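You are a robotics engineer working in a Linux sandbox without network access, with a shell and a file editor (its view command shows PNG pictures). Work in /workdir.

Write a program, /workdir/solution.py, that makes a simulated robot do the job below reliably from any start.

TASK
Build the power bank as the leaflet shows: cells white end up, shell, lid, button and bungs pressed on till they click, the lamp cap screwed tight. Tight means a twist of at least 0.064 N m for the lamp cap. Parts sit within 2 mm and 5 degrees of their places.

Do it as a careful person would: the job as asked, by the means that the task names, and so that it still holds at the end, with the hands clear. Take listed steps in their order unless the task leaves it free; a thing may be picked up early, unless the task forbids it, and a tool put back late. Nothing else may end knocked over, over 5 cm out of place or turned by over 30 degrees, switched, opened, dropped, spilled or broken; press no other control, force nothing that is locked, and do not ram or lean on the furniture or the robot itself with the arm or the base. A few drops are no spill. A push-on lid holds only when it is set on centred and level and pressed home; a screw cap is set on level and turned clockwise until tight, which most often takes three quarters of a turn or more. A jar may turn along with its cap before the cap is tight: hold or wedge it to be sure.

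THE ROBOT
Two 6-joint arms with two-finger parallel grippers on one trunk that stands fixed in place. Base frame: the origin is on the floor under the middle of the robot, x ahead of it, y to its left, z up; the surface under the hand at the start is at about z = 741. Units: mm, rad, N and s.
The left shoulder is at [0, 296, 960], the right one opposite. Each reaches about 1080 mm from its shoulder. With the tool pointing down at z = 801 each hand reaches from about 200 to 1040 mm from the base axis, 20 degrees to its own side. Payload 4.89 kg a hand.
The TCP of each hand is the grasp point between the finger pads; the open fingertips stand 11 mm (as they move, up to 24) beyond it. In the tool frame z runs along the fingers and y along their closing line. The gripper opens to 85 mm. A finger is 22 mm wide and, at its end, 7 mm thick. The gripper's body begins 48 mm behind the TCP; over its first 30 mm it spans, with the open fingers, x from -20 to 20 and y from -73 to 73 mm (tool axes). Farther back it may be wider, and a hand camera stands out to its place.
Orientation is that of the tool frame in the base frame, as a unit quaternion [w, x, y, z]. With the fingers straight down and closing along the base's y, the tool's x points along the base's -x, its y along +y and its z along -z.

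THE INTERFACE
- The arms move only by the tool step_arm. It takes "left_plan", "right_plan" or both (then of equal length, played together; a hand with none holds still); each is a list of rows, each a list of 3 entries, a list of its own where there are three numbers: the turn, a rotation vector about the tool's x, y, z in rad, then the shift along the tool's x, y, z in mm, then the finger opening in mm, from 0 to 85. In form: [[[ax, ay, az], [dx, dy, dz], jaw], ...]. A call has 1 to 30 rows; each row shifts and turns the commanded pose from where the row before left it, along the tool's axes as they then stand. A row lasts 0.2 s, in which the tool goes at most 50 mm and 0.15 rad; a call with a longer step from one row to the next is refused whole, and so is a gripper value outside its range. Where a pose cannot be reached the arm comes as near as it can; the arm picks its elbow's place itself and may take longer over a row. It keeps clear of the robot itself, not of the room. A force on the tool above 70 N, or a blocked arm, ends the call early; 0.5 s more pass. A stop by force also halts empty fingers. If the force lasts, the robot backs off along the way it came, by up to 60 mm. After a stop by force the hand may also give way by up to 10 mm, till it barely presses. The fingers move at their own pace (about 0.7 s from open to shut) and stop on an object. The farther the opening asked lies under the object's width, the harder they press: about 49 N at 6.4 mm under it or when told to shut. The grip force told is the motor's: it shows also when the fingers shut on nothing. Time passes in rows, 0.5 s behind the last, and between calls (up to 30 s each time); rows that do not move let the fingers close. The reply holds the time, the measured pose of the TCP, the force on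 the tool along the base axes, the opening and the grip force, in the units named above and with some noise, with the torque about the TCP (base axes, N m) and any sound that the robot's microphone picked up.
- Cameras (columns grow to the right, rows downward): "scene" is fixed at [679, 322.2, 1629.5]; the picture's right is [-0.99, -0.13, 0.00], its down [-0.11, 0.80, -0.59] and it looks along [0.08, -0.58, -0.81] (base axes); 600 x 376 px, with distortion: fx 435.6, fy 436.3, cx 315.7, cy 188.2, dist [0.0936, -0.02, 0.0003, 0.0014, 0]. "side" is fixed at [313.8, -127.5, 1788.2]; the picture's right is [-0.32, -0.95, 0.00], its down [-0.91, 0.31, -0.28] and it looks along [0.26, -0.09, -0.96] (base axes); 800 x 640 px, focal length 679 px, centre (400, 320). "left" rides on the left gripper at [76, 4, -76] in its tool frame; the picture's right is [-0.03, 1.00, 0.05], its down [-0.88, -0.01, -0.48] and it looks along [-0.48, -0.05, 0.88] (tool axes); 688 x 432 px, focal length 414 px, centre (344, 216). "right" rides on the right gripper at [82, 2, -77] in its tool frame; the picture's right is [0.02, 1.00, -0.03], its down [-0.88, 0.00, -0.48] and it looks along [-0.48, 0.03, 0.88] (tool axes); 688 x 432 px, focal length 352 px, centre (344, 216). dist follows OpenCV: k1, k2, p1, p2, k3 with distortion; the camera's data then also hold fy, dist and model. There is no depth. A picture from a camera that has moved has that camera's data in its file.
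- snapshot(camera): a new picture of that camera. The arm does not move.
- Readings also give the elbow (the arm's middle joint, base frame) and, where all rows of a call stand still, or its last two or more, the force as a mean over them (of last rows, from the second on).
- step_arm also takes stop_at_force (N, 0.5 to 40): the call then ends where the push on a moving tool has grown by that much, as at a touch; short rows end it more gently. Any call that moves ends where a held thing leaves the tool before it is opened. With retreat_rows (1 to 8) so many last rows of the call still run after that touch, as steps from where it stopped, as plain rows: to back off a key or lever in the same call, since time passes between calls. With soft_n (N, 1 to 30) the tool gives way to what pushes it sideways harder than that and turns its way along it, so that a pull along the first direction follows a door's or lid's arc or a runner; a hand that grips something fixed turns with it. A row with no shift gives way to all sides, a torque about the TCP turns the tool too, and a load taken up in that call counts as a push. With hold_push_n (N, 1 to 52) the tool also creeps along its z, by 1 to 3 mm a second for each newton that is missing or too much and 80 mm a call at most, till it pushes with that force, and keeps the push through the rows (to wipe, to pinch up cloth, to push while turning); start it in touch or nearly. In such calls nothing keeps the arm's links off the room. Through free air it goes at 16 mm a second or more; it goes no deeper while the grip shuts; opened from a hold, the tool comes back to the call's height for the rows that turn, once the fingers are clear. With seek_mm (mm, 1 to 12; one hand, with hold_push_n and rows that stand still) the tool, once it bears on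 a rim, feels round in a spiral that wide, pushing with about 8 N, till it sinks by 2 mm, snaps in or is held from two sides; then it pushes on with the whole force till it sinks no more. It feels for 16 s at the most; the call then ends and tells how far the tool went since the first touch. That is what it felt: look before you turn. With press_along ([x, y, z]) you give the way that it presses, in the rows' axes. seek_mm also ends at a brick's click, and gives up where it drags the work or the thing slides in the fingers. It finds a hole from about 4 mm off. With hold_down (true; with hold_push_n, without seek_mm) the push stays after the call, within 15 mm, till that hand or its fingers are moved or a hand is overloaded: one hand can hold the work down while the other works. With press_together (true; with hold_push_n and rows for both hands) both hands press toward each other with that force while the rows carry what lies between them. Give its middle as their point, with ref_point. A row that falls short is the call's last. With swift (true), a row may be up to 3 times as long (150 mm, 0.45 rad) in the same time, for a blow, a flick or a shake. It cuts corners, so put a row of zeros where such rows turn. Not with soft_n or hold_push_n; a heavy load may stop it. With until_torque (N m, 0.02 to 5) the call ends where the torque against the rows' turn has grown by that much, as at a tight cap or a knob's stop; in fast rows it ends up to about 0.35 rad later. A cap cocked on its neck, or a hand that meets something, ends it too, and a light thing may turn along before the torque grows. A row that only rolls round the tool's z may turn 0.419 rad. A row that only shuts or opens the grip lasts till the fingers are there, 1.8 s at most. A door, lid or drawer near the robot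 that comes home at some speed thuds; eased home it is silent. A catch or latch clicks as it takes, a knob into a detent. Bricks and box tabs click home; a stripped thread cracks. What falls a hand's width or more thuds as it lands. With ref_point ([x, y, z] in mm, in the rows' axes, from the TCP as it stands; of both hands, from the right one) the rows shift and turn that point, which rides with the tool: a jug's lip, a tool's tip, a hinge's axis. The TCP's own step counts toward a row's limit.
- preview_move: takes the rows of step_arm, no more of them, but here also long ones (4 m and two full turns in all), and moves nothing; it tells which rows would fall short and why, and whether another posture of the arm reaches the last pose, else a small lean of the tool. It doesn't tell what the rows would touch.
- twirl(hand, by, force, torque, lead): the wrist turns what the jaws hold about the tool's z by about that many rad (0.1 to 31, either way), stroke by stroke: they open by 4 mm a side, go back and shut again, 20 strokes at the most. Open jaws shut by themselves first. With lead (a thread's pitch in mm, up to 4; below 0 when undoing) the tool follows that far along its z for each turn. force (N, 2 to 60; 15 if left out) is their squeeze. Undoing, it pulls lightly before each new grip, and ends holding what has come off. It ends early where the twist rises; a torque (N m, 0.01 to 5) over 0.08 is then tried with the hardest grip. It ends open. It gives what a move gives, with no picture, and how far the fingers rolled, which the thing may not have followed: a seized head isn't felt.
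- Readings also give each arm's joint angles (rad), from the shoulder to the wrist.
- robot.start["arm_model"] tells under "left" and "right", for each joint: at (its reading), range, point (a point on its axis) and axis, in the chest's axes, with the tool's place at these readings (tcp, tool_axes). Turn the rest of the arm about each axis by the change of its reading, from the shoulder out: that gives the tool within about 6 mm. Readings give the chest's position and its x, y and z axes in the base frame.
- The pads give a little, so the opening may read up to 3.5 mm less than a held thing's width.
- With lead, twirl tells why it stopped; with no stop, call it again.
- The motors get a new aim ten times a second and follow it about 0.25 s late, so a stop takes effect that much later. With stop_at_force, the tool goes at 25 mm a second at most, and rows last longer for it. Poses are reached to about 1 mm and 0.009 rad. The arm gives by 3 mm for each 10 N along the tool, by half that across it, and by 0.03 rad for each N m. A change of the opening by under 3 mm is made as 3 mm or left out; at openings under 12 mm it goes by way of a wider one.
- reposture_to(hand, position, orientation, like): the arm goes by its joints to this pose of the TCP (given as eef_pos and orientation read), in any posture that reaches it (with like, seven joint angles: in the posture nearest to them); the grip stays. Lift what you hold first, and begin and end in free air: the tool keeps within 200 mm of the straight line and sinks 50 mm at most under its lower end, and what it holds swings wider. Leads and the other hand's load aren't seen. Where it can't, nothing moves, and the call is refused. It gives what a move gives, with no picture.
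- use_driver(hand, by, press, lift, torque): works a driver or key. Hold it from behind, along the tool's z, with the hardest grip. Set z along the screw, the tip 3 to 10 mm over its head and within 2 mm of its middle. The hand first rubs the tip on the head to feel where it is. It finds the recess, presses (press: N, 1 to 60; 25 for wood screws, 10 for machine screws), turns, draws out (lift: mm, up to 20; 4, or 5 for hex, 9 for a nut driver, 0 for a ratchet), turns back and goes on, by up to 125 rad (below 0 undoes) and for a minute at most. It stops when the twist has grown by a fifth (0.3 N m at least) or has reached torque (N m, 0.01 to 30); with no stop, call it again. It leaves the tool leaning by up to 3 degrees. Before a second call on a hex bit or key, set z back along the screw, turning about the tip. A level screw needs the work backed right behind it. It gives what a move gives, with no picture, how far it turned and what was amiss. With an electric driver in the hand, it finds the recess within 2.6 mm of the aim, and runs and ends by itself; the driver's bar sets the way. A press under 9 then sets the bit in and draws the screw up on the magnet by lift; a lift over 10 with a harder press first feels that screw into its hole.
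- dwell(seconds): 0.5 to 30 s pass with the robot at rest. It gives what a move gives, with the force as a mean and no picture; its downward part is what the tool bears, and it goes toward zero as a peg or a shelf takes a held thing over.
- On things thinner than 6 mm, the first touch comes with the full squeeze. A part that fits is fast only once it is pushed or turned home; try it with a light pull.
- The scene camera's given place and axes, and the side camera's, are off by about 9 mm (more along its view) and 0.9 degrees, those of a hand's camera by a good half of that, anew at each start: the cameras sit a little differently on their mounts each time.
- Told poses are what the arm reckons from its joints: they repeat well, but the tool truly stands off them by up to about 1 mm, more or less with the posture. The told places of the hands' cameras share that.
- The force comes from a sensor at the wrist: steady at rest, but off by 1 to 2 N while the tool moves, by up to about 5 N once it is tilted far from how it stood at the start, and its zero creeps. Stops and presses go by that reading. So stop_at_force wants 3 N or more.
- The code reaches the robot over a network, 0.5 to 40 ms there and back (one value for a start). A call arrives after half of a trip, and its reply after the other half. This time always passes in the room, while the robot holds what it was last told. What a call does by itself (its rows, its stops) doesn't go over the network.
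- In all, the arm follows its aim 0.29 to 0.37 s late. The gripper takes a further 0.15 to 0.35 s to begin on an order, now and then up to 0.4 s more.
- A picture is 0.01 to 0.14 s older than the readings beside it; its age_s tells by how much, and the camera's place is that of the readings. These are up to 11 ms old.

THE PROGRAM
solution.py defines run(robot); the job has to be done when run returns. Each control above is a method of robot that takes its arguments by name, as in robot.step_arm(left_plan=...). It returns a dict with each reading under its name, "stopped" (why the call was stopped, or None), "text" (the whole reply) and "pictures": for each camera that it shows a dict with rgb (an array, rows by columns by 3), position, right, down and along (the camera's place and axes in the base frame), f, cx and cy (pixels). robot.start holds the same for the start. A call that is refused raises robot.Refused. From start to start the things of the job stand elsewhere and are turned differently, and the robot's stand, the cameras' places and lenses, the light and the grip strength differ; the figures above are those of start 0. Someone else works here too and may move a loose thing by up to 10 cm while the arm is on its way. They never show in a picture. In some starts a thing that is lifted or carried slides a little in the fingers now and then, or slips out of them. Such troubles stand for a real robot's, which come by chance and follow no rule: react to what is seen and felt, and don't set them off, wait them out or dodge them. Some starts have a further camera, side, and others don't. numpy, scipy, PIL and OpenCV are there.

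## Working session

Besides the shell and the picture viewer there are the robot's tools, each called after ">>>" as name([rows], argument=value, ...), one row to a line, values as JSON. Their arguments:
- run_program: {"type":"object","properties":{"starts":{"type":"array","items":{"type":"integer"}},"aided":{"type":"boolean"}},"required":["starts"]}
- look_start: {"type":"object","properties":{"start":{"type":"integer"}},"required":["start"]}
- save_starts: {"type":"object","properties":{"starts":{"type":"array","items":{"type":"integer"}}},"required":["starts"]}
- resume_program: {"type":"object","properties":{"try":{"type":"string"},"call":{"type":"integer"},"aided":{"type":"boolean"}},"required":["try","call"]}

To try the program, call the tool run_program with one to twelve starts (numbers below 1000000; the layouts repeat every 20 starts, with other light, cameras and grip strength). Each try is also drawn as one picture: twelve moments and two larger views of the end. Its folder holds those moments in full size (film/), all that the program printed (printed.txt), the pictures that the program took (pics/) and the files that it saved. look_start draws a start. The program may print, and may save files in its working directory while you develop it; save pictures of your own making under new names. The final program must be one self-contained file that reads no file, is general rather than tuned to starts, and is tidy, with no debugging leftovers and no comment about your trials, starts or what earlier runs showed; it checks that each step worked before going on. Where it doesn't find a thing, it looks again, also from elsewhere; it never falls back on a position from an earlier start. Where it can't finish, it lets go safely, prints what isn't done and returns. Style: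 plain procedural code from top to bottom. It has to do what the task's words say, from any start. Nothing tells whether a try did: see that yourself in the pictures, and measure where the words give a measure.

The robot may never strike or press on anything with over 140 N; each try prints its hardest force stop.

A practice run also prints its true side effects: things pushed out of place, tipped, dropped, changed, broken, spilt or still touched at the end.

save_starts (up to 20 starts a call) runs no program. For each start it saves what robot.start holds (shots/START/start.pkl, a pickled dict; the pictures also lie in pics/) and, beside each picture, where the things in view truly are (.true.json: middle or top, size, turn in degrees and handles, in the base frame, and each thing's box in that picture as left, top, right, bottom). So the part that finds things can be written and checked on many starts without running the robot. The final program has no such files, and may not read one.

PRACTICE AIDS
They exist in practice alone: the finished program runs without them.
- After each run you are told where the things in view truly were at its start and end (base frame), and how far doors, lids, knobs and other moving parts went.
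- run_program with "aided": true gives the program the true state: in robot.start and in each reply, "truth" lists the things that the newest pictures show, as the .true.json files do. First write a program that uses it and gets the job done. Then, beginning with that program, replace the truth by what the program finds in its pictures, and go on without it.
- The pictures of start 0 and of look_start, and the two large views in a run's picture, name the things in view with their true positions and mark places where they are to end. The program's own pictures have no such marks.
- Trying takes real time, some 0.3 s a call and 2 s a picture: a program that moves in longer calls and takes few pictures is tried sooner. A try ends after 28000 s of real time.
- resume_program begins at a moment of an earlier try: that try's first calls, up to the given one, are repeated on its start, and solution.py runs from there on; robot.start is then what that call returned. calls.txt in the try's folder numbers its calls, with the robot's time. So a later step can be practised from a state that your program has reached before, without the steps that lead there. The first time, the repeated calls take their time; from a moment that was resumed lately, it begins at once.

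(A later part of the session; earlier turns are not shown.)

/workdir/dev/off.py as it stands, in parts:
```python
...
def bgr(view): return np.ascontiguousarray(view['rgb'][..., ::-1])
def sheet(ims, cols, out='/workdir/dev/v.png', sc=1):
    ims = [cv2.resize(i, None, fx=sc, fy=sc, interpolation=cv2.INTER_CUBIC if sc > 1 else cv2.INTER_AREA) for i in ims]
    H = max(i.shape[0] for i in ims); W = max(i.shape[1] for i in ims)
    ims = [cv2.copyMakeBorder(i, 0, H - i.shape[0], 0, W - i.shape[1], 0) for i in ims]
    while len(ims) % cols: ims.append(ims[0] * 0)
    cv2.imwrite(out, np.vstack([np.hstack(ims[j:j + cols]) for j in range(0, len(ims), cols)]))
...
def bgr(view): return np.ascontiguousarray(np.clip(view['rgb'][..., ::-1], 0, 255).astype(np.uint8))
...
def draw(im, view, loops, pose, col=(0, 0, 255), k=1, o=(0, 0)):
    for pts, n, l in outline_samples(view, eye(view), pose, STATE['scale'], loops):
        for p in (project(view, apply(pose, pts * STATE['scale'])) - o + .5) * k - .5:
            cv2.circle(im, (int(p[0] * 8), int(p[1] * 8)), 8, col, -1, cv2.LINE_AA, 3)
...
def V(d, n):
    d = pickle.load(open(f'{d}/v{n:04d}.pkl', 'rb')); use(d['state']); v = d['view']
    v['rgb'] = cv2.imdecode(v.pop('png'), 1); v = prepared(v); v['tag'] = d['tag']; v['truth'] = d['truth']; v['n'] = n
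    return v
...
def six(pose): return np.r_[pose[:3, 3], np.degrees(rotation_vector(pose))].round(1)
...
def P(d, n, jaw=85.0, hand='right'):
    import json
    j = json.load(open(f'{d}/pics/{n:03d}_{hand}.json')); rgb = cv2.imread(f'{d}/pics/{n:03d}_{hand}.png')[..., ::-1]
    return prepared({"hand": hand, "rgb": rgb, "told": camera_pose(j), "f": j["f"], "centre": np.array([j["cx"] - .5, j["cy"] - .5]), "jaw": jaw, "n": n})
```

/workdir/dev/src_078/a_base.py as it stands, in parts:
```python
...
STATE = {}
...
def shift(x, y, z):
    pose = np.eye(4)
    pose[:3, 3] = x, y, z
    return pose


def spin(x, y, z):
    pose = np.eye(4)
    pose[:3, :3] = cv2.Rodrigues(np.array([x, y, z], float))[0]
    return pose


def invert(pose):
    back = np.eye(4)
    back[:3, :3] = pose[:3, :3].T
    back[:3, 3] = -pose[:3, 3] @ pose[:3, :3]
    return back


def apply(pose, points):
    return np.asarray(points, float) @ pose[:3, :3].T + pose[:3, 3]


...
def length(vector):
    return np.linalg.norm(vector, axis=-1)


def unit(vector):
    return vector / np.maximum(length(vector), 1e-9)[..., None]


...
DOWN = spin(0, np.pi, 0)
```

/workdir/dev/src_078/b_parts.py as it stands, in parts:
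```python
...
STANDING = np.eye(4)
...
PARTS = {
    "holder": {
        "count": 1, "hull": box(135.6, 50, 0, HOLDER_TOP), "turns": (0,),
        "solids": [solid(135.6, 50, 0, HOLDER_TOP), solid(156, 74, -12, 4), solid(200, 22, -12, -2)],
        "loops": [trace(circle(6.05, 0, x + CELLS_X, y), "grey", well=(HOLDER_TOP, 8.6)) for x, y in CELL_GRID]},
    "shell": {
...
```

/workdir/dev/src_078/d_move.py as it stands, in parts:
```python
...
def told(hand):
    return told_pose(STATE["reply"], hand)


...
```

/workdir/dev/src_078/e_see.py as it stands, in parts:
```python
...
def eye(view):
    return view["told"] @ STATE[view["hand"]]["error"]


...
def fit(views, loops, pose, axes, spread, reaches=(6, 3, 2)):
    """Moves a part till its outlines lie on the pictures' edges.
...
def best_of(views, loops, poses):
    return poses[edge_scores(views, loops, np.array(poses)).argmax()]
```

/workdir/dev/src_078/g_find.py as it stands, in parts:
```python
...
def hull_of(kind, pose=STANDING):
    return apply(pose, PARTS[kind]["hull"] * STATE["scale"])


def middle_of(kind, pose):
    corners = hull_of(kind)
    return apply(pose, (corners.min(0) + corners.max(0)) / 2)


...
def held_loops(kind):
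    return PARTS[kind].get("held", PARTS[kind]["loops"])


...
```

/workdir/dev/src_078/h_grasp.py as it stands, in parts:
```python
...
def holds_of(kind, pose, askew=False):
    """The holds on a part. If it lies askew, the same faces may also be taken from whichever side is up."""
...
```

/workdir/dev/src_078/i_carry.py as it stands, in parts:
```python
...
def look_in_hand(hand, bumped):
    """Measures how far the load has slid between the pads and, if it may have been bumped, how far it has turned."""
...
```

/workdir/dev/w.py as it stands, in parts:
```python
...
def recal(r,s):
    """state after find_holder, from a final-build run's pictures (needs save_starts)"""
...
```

```bash
cd /workdir/dev; cat > g36.py <<'E'
exec(open('w.py').read())
find_cast=lambda h:None
ims=[]
for s,ns in ((284,(448,454,469,502,563,590,596)),(285,(596,600,615,650,716,847,851))):
    d=recal(79,s); sc=STATE['scale']; loops=held_loops('shell')
    hold=holds_of('shell',STANDING)[0]; g0=invert(hold['grip'])
    for n in ns:
        v={**P(d,n,55*sc+(12 if n in (448,590,847) or (s,n)==(285,596) else 0)),'told':STATE['right']['mount']}
        start=best_of([v],loops,[shift(x,0,z)@spin(0,a,0)@g0 for x in range(-4,5) for z in np.arange(-5,35,.5) for a in (-.25,-.04,-.02,0,.02,.04,.2)])
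        pose,share,_,_=fit([v],loops,start,np.eye(4),[3,2,5,.02,.05,.02],(6,4,2,2))
        print(s,n,round(share,2),six(pose@invert(g0)),'cross',length(np.cross(unit(hull_of('shell',g0)-eye(v)[:3,3]),hull_of('shell',pose)-hull_of('shell',g0))).max().round(1))
        if n==ns[1]:
            snap=lambda h:v; STATE['right']['aim']=DOWN; STATE['reply']={'right_opening':55*sc}
            STATE['right']['load']=dict(kind='shell',grip=g0,taken=g0,down=0.,askew=False)
            look_in_hand('right',False)
            for p in (STATE['right']['load']['grip'],pose):
                im=bgr(v); draw(im,v,loops,p); ims.append(im)
sheet(ims,2)
E
python3 g36.py
```

```text
284 448 0.78 [-2.4 -0.7  1.7 -0.2 11.8  0. ] cross 21.6
284 454 0.68 [-1.5 -0.3 13.3 -0.1 10.4  0.3] cross 27.5
  in hand 0.0 0.51 [ 0.  0. -0.  0.] 
284 469 0.8 [-1.4 -0.  12.8 -0.1 10.1 -0. ] cross 26.6
284 502 0.74 [-1.6 -0.1 13.  -0.1 10.5  0. ] cross 27.4
284 563 0.82 [-1.4 -0.1 12.8 -0.3 10.6  0.1] cross 27.7
284 590 0.33 [ 1.9 -0.7  0.8  0.1 10.9  0.2] cross 22.6
284 596 0.76 [-3.4 -0.2  2.1 -0.5 10.9  0.2] cross 19.7
285 596 0.67 [-1.2 -0.4  0.3  1.   1.4 -0.3] cross 2.7
285 600 0.75 [-1.  -0.3  0.1  1.2  1.4  0.3] cross 3.0
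  in hand 0.65 0.59 [ 0.  -0.8  6.3  0. ] SLID
285 615 0.72 [-0.8 -0.1  7.   1.1  1.2  0. ] cross 7.5
285 650 0.76 [-0.8 -0.3  7.   0.6  1.2  0.2] cross 7.4
285 716 0.78 [-0.9 -0.2  7.2  0.   1.4 -0.1] cross 7.5
285 847 0.78 [-1.8  0.1 -0.1  0.7  1.3 -0.3] cross 2.4
285 851 0.76 [-1.9 -0.4  0.5  0.7  1.5  0.2] cross 2.5
```

View /workdir/dev/v.png

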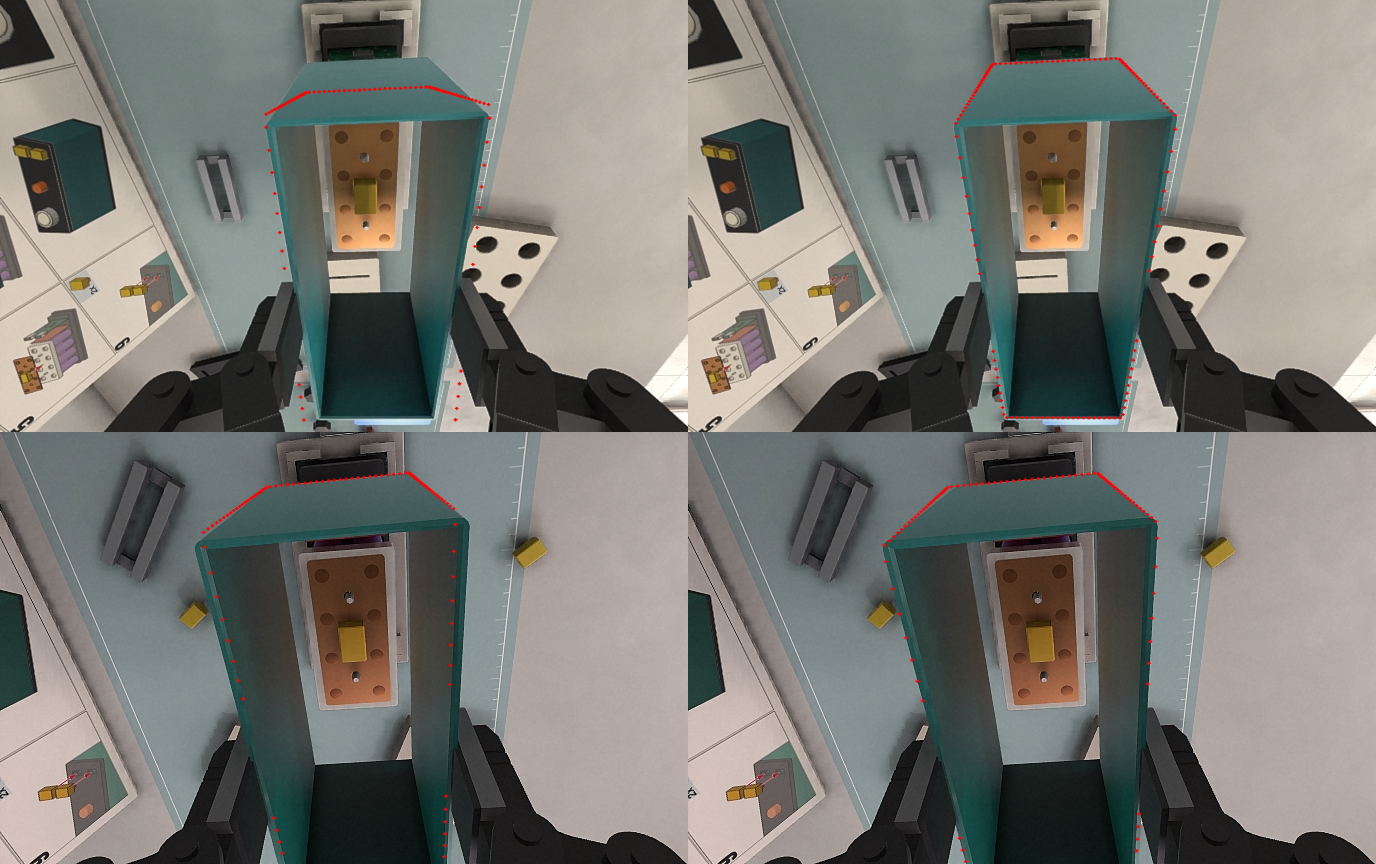

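```bash
cd /workdir/dev; cat > g37.py <<'E'
exec(open('w.py').read())
from multiprocessing import Pool
_note=note
def note(*a): pass
def free_slide(v,grip):
    loops=held_loops('shell')
    start=best_of([v],loops,[spin(0,a,0)@grip@shift(x,0,-z) for x in range(-3,4) for z in np.arange(-2,20,.5) for a in np.arange(-.04,.041,.02)])
    pose,share,_,_=fit([v],loops,start,np.eye(4),[3,2,5,.02,.05,.02],(6,4,2,2))
    return apply(invert(pose),[0,0,0])[2]-apply(invert(grip),[0,0,0])[2],share
def job(d):
    out=[]
    try: ls=open(d+'/notes.txt').read().split('\n')
    except: return out
    kind=None
    for l in ls:
        w=l.split()
        if len(w)>2 and w[2] in('left','right') and w[1] in PARTS: kind=w[1]
        if kind=='shell' and 'in hand' in l:
            n=int(w[0])
            try: v=V(d,n)
            except Exception as e: continue
            h=v['hand']; L=STATE[h]['load']
            if not L or L['kind']!='shell' or L['hold']['fetch'] or not v['truth']: continue
            t=[t for t in v['truth'] if t['name']=='case shell']
            if not t or 'taken' not in L: continue
            tk=L['taken']; L['grip']=tk
            true=middle_of('shell',told(h)@tk)[2]-t[0]['centre'][2]
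            globals()['snap']=lambda hh:v
            look_in_hand(h,False); old=(told(h)@tk-told(h)@L['grip'])[2,3]
            new,sh=free_slide({**v,'told':STATE[h]['mount']},tk)
            out.append((d[-12:],n,L['hold']['tilt'],true,old,new,sh,t[0]['tilt']))
    return out
R=sum(Pool(6).map(job,sorted(glob.glob('/workdir/runs/0[4-6]*'))),[])
A=np.array([r[3:7] for r in R]); print(len(R),'old rms',np.sqrt(((A[:,1]-A[:,0])**2).mean()),'new rms',np.sqrt(((A[:,2]-A[:,0])**2).mean()),'med',np.median(A[:,2]-A[:,0]),np.median(A[:,0]),'share',np.percentile(A[:,3],[0,5,50]))
for r in R:
    if max(abs(r[3]),abs(r[4]),abs(r[5]))>2: print(r[:3],np.round(r[3:],1))
E
time python3 g37.py
```

```text
72 old rms 3.7423839510870223 new rms 1.539728093561011 med 1.2488443711388797 -0.5183279326979573 share [0.49 0.66 0.79]
('044_start123', 459, 0) [0.  2.3 1.  0.7 0. ]
('047_start162', 484, 0) [0.1 0.  3.  0.7 0. ]
('047_start162', 496, 0) [3.2 0.  4.4 0.8 1. ]
('047_start162', 548, 0) [3.8 0.  7.2 0.7 1. ]
('047_start165', 516, 0) [-1.3 12.   3.1  0.7  0. ]
('060_start215', 581, 0.25) [-1.   0.  -3.4  0.9  0. ]
('060_start222', 483, 0) [2.3 3.5 4.1 0.8 0. ]
('060_start224', 536, -0.2) [6.1 6.2 8.6 0.7 1. ]
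('067_start241', 708, 0) [-1.   6.9  0.6  0.8  0. ]
('067_start243', 1206, 0) [ 3.6 10.6  6.3  0.6  1. ]
('067_start244', 762, 0) [ 4.5 29.9  4.9  1.   0. ]
real	0m7.233s
user	0m12.936s
sys	0m0.491s
```

```bash
cd /workdir && cmp dev/sol_078.py solution.py && echo same && wc solution.py
```

```text
same
  2120  13494 103100 solution.py
```

```bash
cd /workdir/dev && cat g35.py && ls ../runs | tail -15 && ls ../runs/079_start284 && cat lean.py
```

```text
import numpy as np
D={284:([682,-215,776],[682,-233,781],[685,-160,810],[685,-160,818],[684,-178,785],[684,-178,829],[686,-135,840],[684,-183,837],-92.5),
285:([766,-44,771],[771,-63,776],[754,5,803],[754,4,810],[758,-11,780],[758,-11,820],[749,27,830],[759,-15,828],-76.5),
286:([713,-357,786],[708,-376,791],[724,-305,819],[724,-305,826],[720,-321,795],[720,-321,836],[728,-282,847],[719,-326,844],-102),
287:([594,-415,779],[592,-431,784],[601,-366,811],[600,-366,817],[598,-382,787],[598,-382,827],[603,-343,837],[598,-386,835],-97),
288:([758,-188,779],[759,-209,784],[758,-138,811],[757,-138,818],[758,-154,788],[758,-154,828],[757,-115,838],[758,-159,836],-89),
289:([629,-275,789],[628,-291,795],[634,-220,823],[634,-220,830],[632,-237,798],[632,-237,841],[636,-196,852],[632,-242,849],-95),
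290:([715,-263,783],[713,-281,789],[720,-209,818],[720,-209,825],[718,-226,792],[718,-226,836],[722,-183,847],[718,-231,845],-95),
291:([815,-102,793],[817,-121,798],[807,-42,828],[807,-43,836],[809,-61,802],[809,-61,847],[804,-17,858],[810,-66,856],-83),
292:([715,-46,778],[719,-66,783],[706,5,810],[706,5,817],[709,-12,786],[709,-12,827],[701,27,838],[710,-16,835],-78.8),
293:([788,-44,795],[793,-65,801],[775,15,832],[775,14,840],[779,-4,805],[779,-4,851],[769,40,863],[781,-9,860],-77),
294:([659,-314,792],[655,-329,797],[670,-260,825],[670,-260,832],[666,-277,800],[666,-277,842],[674,-236,854],[665,-282,851],-101.7),
295:([767,-60,788],[771,-78,794],[756,-3,823],[756,-3,830],[760,-20,797],[760,-20,841],[751,22,852],[761,-25,850],-78)}
exec("nom="+open('g31.py').read().split("\nnom=")[1])
077_start281
077_start282
077_start283
079_start284
079_start285
079_start286
079_start287
079_start288
079_start289
079_start290
079_start291
079_start292
079_start293
079_start294
079_start295
calls.txt
film
film.png
pics
printed.txt
solution.py
# lean.py RUN [kind]: signed tilt of the board over time
exec(open('/workdir/dev/w.py').read())
kind=(sys.argv[2:] or ['board'])[0]
for d in sorted(glob.glob(f'/workdir/runs/{int(sys.argv[1]):03d}_*')):
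    out=[];last=None
    for n in nums(d):
        p=pickle.load(open(f'{d}/v{n:04d}.pkl','rb'))
        if not p['truth'] or not p['state']['things']: continue
        use(p['state']); s=STATE['scale']
        nf=sum(t['fitted'] for t in STATE['things'])-1
        if nf<(9 if kind=='board' else 8): continue
        H=fitted('holder')[0]['pose']
        for t in p['truth']:
            if NAMES.get(t['name'])==kind:
                x=apply(invert(H),t['centre'])[0]-(56 if kind=='board' else 38)*s
                key=(t['tilt'],np.sign(x)*(t['tilt']>1),abs(x)<6)
                if key!=last: out.append(f"[{nf}{p['tag'].split('/')[0 if 'close' not in p['tag'] else 1][:7]}] {t['tilt']}d {x:.1f}"); last=key
    print(d[-3:],*out)
```

```bash
cd /workdir/dev && wc -l src/*.py && cat src/j_build.py
```

```text
    98 src/a_base.py
   184 src/b_parts.py
   141 src/c_arm.py
   182 src/d_move.py
   229 src/e_see.py
   125 src/f_setup.py
   576 src/g_find.py
    93 src/h_grasp.py
   250 src/i_carry.py
   259 src/j_build.py
  2137 total
# ---------------------------------------------------------------- building

def last_looks(hand):
    """Pictures of the part that the hand has just left."""
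    return close_looks(hand, backed(STATE[hand]["aim"], 25))


def clicks():
    """How many more parts were heard to snap home than to pop off."""
    return len(STATE["sounds"]) - 2 * STATE["sounds"].count("pop")


def push_on(hand, kind, pose):
    """Pushes on a part's top with the fingertips."""
    hold = holds_of(kind, pose)[0]
    jaw = hold["width"] * STATE["scale"] - 8
    _, tool = access(hand, kind, pose, hold, STATE["things"])
    if tool is not None:
        tool[2, 3] = pose[2, 3] + hold["high"] * STATE["scale"] + tip_depth(jaw)
        travel(hand, backed(tool, 40), jaw)
        settle(hand, backed(tool, 12))
        glide(hand, backed(tool, -5), 1.2, stop_at_force=5)
        press(hand, PUSHES)
        glide(hand, backed(tool, 40), 9)


def reseat_case(hand, wanted):
    """Presses the lid down again if something popped, and fewer clicks than wanted have made up for it."""
    for lid in fitted("lid"):
        if "pop" in STATE["sounds"] and clicks() < wanted:
            push_on(hand, "lid", lid["pose"])


def click_home(hand, kind, goal):
    """Presses the load on and lets go. If it has not clicked by then, the fingertips push on its top."""
    if clicks() < 1 and kind != "shell":        # held fast as it clicks, the shell would jerk the holder up
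        press(hand, PUSHES[:-2])
    note("in", height_over(hand, goal))
    let_go(hand)
    for _ in range(2):
        reseat_case(hand, 1)
        if clicks() < 1:
            push_on(hand, kind, goal)
    reseat_case(hand, 1)
    if clicks() < 1:
        pose = seen_at(kind, last_looks(hand), goal)
        if pose is None or (pose - goal)[2, 3] > 1:
            lose(kind, goal, "did not click")
        print(f"the {kind} is seen to be down in its place, though no click was heard")


def twirl(hand, angle):
    """Turns the cap. Tells whether the wrist felt it go tight."""
    command(hand, "twirl", hand=hand, by=angle, force=25, torque=TWIST, lead=float(PITCH * np.sign(angle)))
    resync(hand)
    note("twirl", STATE["reply"]["fingers rolled"], STATE["reply"]["stopped"], STATE["sounds"])
    return "torque asked" in str(STATE["reply"]["stopped"])


def screw_home(hand, goal):
    """Turns the cap from its place on the neck till it is tight and is seen to be down on the lid."""
    load, STATE[hand]["load"] = STATE[hand]["load"], None
    pose, home = goal, goal @ shift(0, 0, -THREAD * STATE["scale"])
    tight = False
    for _ in range(4):
        tool = shift(0, 0, (pose - goal)[2, 3]) @ goal @ load["hold"]["grip"]
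        if length((told(hand) - tool)[:3, 3]) > 3:
            set_jaw(hand, jaw_for(load["hold"]))
            settle(hand, backed(tool, 20))
            glide(hand, tool, 4, stop_at_force=6)
        if tight:
            twirl(hand, -5.0)       # it went tight too soon, so it is turned back to find the thread
        tight = twirl(hand, 30.0)
        glide(hand, backed(STATE[hand]["aim"], 45), 9, jaw_for(load["hold"]))
        reseat_case(hand, 0)
        pose = seen_at("cap", last_looks(hand), shift(0, 0, 1) @ home)
        if pose is None:
            lose("cap", goal, "does not sit on its neck")
        if tight and (pose - home)[2, 3] < 1.4:
            return
    raise Stuck("the cap does not get tight")


def choose(kind, goal):
    """The loose part that is best to take, and the way to take it straight to the goal, if there is one."""
    if not loose(kind):
        search(kind)
    if not loose(kind):
        raise Stuck(f"no loose {kind} is to be seen")
    likely = sorted(loose(kind), key=lambda thing: -thing["share"])[:PARTS[kind]["count"] - len(fitted(kind))]
    options = [(plan(thing, [(goal, 0)]), thing) for thing in likely]
    way, thing = min(options, key=lambda option: (not sits_at(kind, option[1]["pose"], goal), option[1]["askew"],
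                                                  option[0]["cost"] if option[0] else np.inf))
    if way is None and kind == "divider" and thing["askew"]:        # either of its ends may go into the slot
        turned = end_for_end(kind, thing["pose"])
        way = plan(thing, [(goal, 0)], pose=turned)
        thing["pose"] = turned if way else thing["pose"]
    return thing, way


def lies_on_work(thing):
    """Whether a loose part has come down on the holder or on what is built on it, and not in a place of its own."""
    kind, pose = thing["kind"], thing["pose"]
    x, y, _ = apply(invert(fitted("holder")[0]["pose"]), middle_of(kind, pose)) / STATE["scale"]
    placed = any(sits_at(kind, pose, goal_of(step)) for step in STEPS if step["kind"] == kind)
    return abs(x) < 78 and abs(y) < 37 and not placed


def make_way(thing):
    """Moves a loose part that keeps the hands from this one. Tells whether there was such a part."""
    middle = np.array([[*middle_of(thing["kind"], thing["pose"]), 70]])
    near = [other for kind in PARTS if kind not in CARDS for other in loose(kind)
            if other is not thing and things_gap(middle, [other]) < 0]
    return any(fetch(other) for other in sorted(near, key=lambda other: things_gap(middle, [other])))


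def steps_left():
    done = [thing.get("step") for thing in STATE["things"]]
    return [step for step in STEPS if step not in done]


def check_plate(hand):
    """The shell's click can toss the plate off its pins, and then it has to be fitted again."""
    for plate in fitted("plate"):
        if seen_at("plate", last_looks(hand), plate["pose"], 0.6) is None:
            forget(plate)
            lose("plate", plate["pose"], "seems to have left its pins")


def check_divider(views):
    """A board that leant on the divider may have taken it along, and then that has to be looked for."""
    for divider in fitted("divider"):
        if max(coloured_share("divider", view, divider["pose"]) for view in views) < 0.1:
            print("the divider is no longer seen in its slot")
            forget(divider)
            STATE["astray"]["divider"] = divider["pose"]


def leave(hand, kind, goal):
    """Lets go of a part that needs no press, and sees that it stays."""
    let_go(hand)
    views = last_looks(hand)
    if kind == "board":
        check_divider(views)
    if seen_at(kind, views, goal) is None:
        lose(kind, goal, "is not seen in its place")


def fit_next():
    """One go at the next step. Tells whether the part is now in place, not just brought nearer."""
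    step = steps_left()[0]
    kind, goal = step["kind"], goal_of(step)
    thing, way = choose(kind, goal)
    if sits_at(kind, thing["pose"], goal) and not step["finish"]:
        thing.update(fitted=True, step=step)
        return True
    if any(fetch(other) for name in PARTS for other in loose(name) if other is not thing and lies_on_work(other)):
        return False
    awkward = way is None or kind not in CARDS and (thing["askew"] or way["cost"] > 7 and not thing["fetched"])
    if awkward and fetch(thing):
        return False
    if way is None and make_way(thing):
        return False
    if way is None:
        forget(thing)
        lose(kind, thing["pose"], "lies where no hand gets at it")
    hand, goal = way["hand"], STATE[way["hand"]]["reckoning"] @ way["goal"]
    pick_up(thing, way)
    if not lower(hand, goal, step):
        raise Trouble(f"the {kind} does not go in")
    if step["finish"] == "screw":
        screw_home(hand, goal)
    elif step["finish"] == "click":
        click_home(hand, kind, goal)
        seen_at(kind, last_looks(hand), goal)  #DEV
    else:
        leave(hand, kind, goal)
    STATE["things"].append({"kind": kind, "pose": way["goal"], "fitted": True, "step": step})
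    if kind == "shell":
        check_plate(hand)
    return True


def make_room():
    """Moves a part that the growing power bank would hem in. Tells whether there is none left."""
    case = [{"kind": step["kind"], "pose": goal_of(step)} for step in STEPS if step["finish"]]
    for thing in [thing for kind in SMALL + ("spacer", "plate", "lid") for thing in loose(kind)]:
        if things_gap(np.array([[*thing["pose"][:3, 3], 70]]), case) < 0:
            way = plan(thing, [(thing["pose"], 0)], True, among=STATE["things"] + case)
            if (way is None or way["cost"] > 12) and not thing["fetched"] and fetch(thing):
                return False
    return True


def clear_hand(hand):
    """Puts back what the hand still holds, and draws it up."""
    arm = STATE[hand]
    if arm["load"]:
        glide(hand, raised(arm["aim"], arm["jaw"], load_balls(hand)), 5)
        set_down(hand, arm["load"]["origin"])
    if raised(arm["aim"], arm["jaw"])[2, 3] > arm["aim"][2, 3] + 1:
        glide(hand, raised(arm["aim"], arm["jaw"]), 15)


def persist(action):
    """Has go after go at something, tidying up in between. Tells whether it got done."""
    for hand in OTHER:
        STATE[hand]["shy"] = 0
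    for attempt in range(GOES):
        try:
            for hand in OTHER if attempt else []:
                clear_hand(hand)
            mark()
            for kind in list(STATE["astray"]):
                search(kind)
            if action():
                return True
        except SETBACKS as trouble:
            print(trouble)
            note("TROUBLE", repr(trouble), STATE["reply"]["stopped"], STATE["reply"].get("heard"))
    return False


def retire(hand):
    """Leaves the hand empty and out of the way. A load that cannot be put back is set down where it is."""
    for attempt in range(2):
        try:
            if attempt and STATE[hand]["load"]:
                glide(hand, shift(0, 0, STATE["table"] - told(hand)[2, 3]) @ STATE[hand]["aim"], 3, stop_at_force=4)
                let_go(hand)
            clear_hand(hand)
            return park(hand)
        except (*SETBACKS, Stuck) as trouble:
            print(trouble)


def run(robot):
    STATE.clear()
    STATE.update(robot=robot, reply=robot.start, table=741.0, scale=1.0, things=[], astray={}, stands=[], snags=[],
                 sounds=[], knocks=0, surveys=0)
    for hand in OTHER:
        STATE[hand] = read_arm(robot.start, hand)
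        note_parked(hand)
    try:
        for hand in OTHER:
            park(hand)
        find_holder()
        find_parts()
        enlist_left()
        persist(make_room)
        while steps_left():
            if not persist(fit_next):
                raise Stuck(f"the {steps_left()[0]['kind']} could not be fitted")
    except (*SETBACKS, Stuck) as trouble:
        print(trouble)
    for hand in OTHER:
        retire(hand)
    undone = [step["kind"] for step in steps_left()]
    print("not fitted: " + ", ".join(undone) if undone else "the power bank is built")
```

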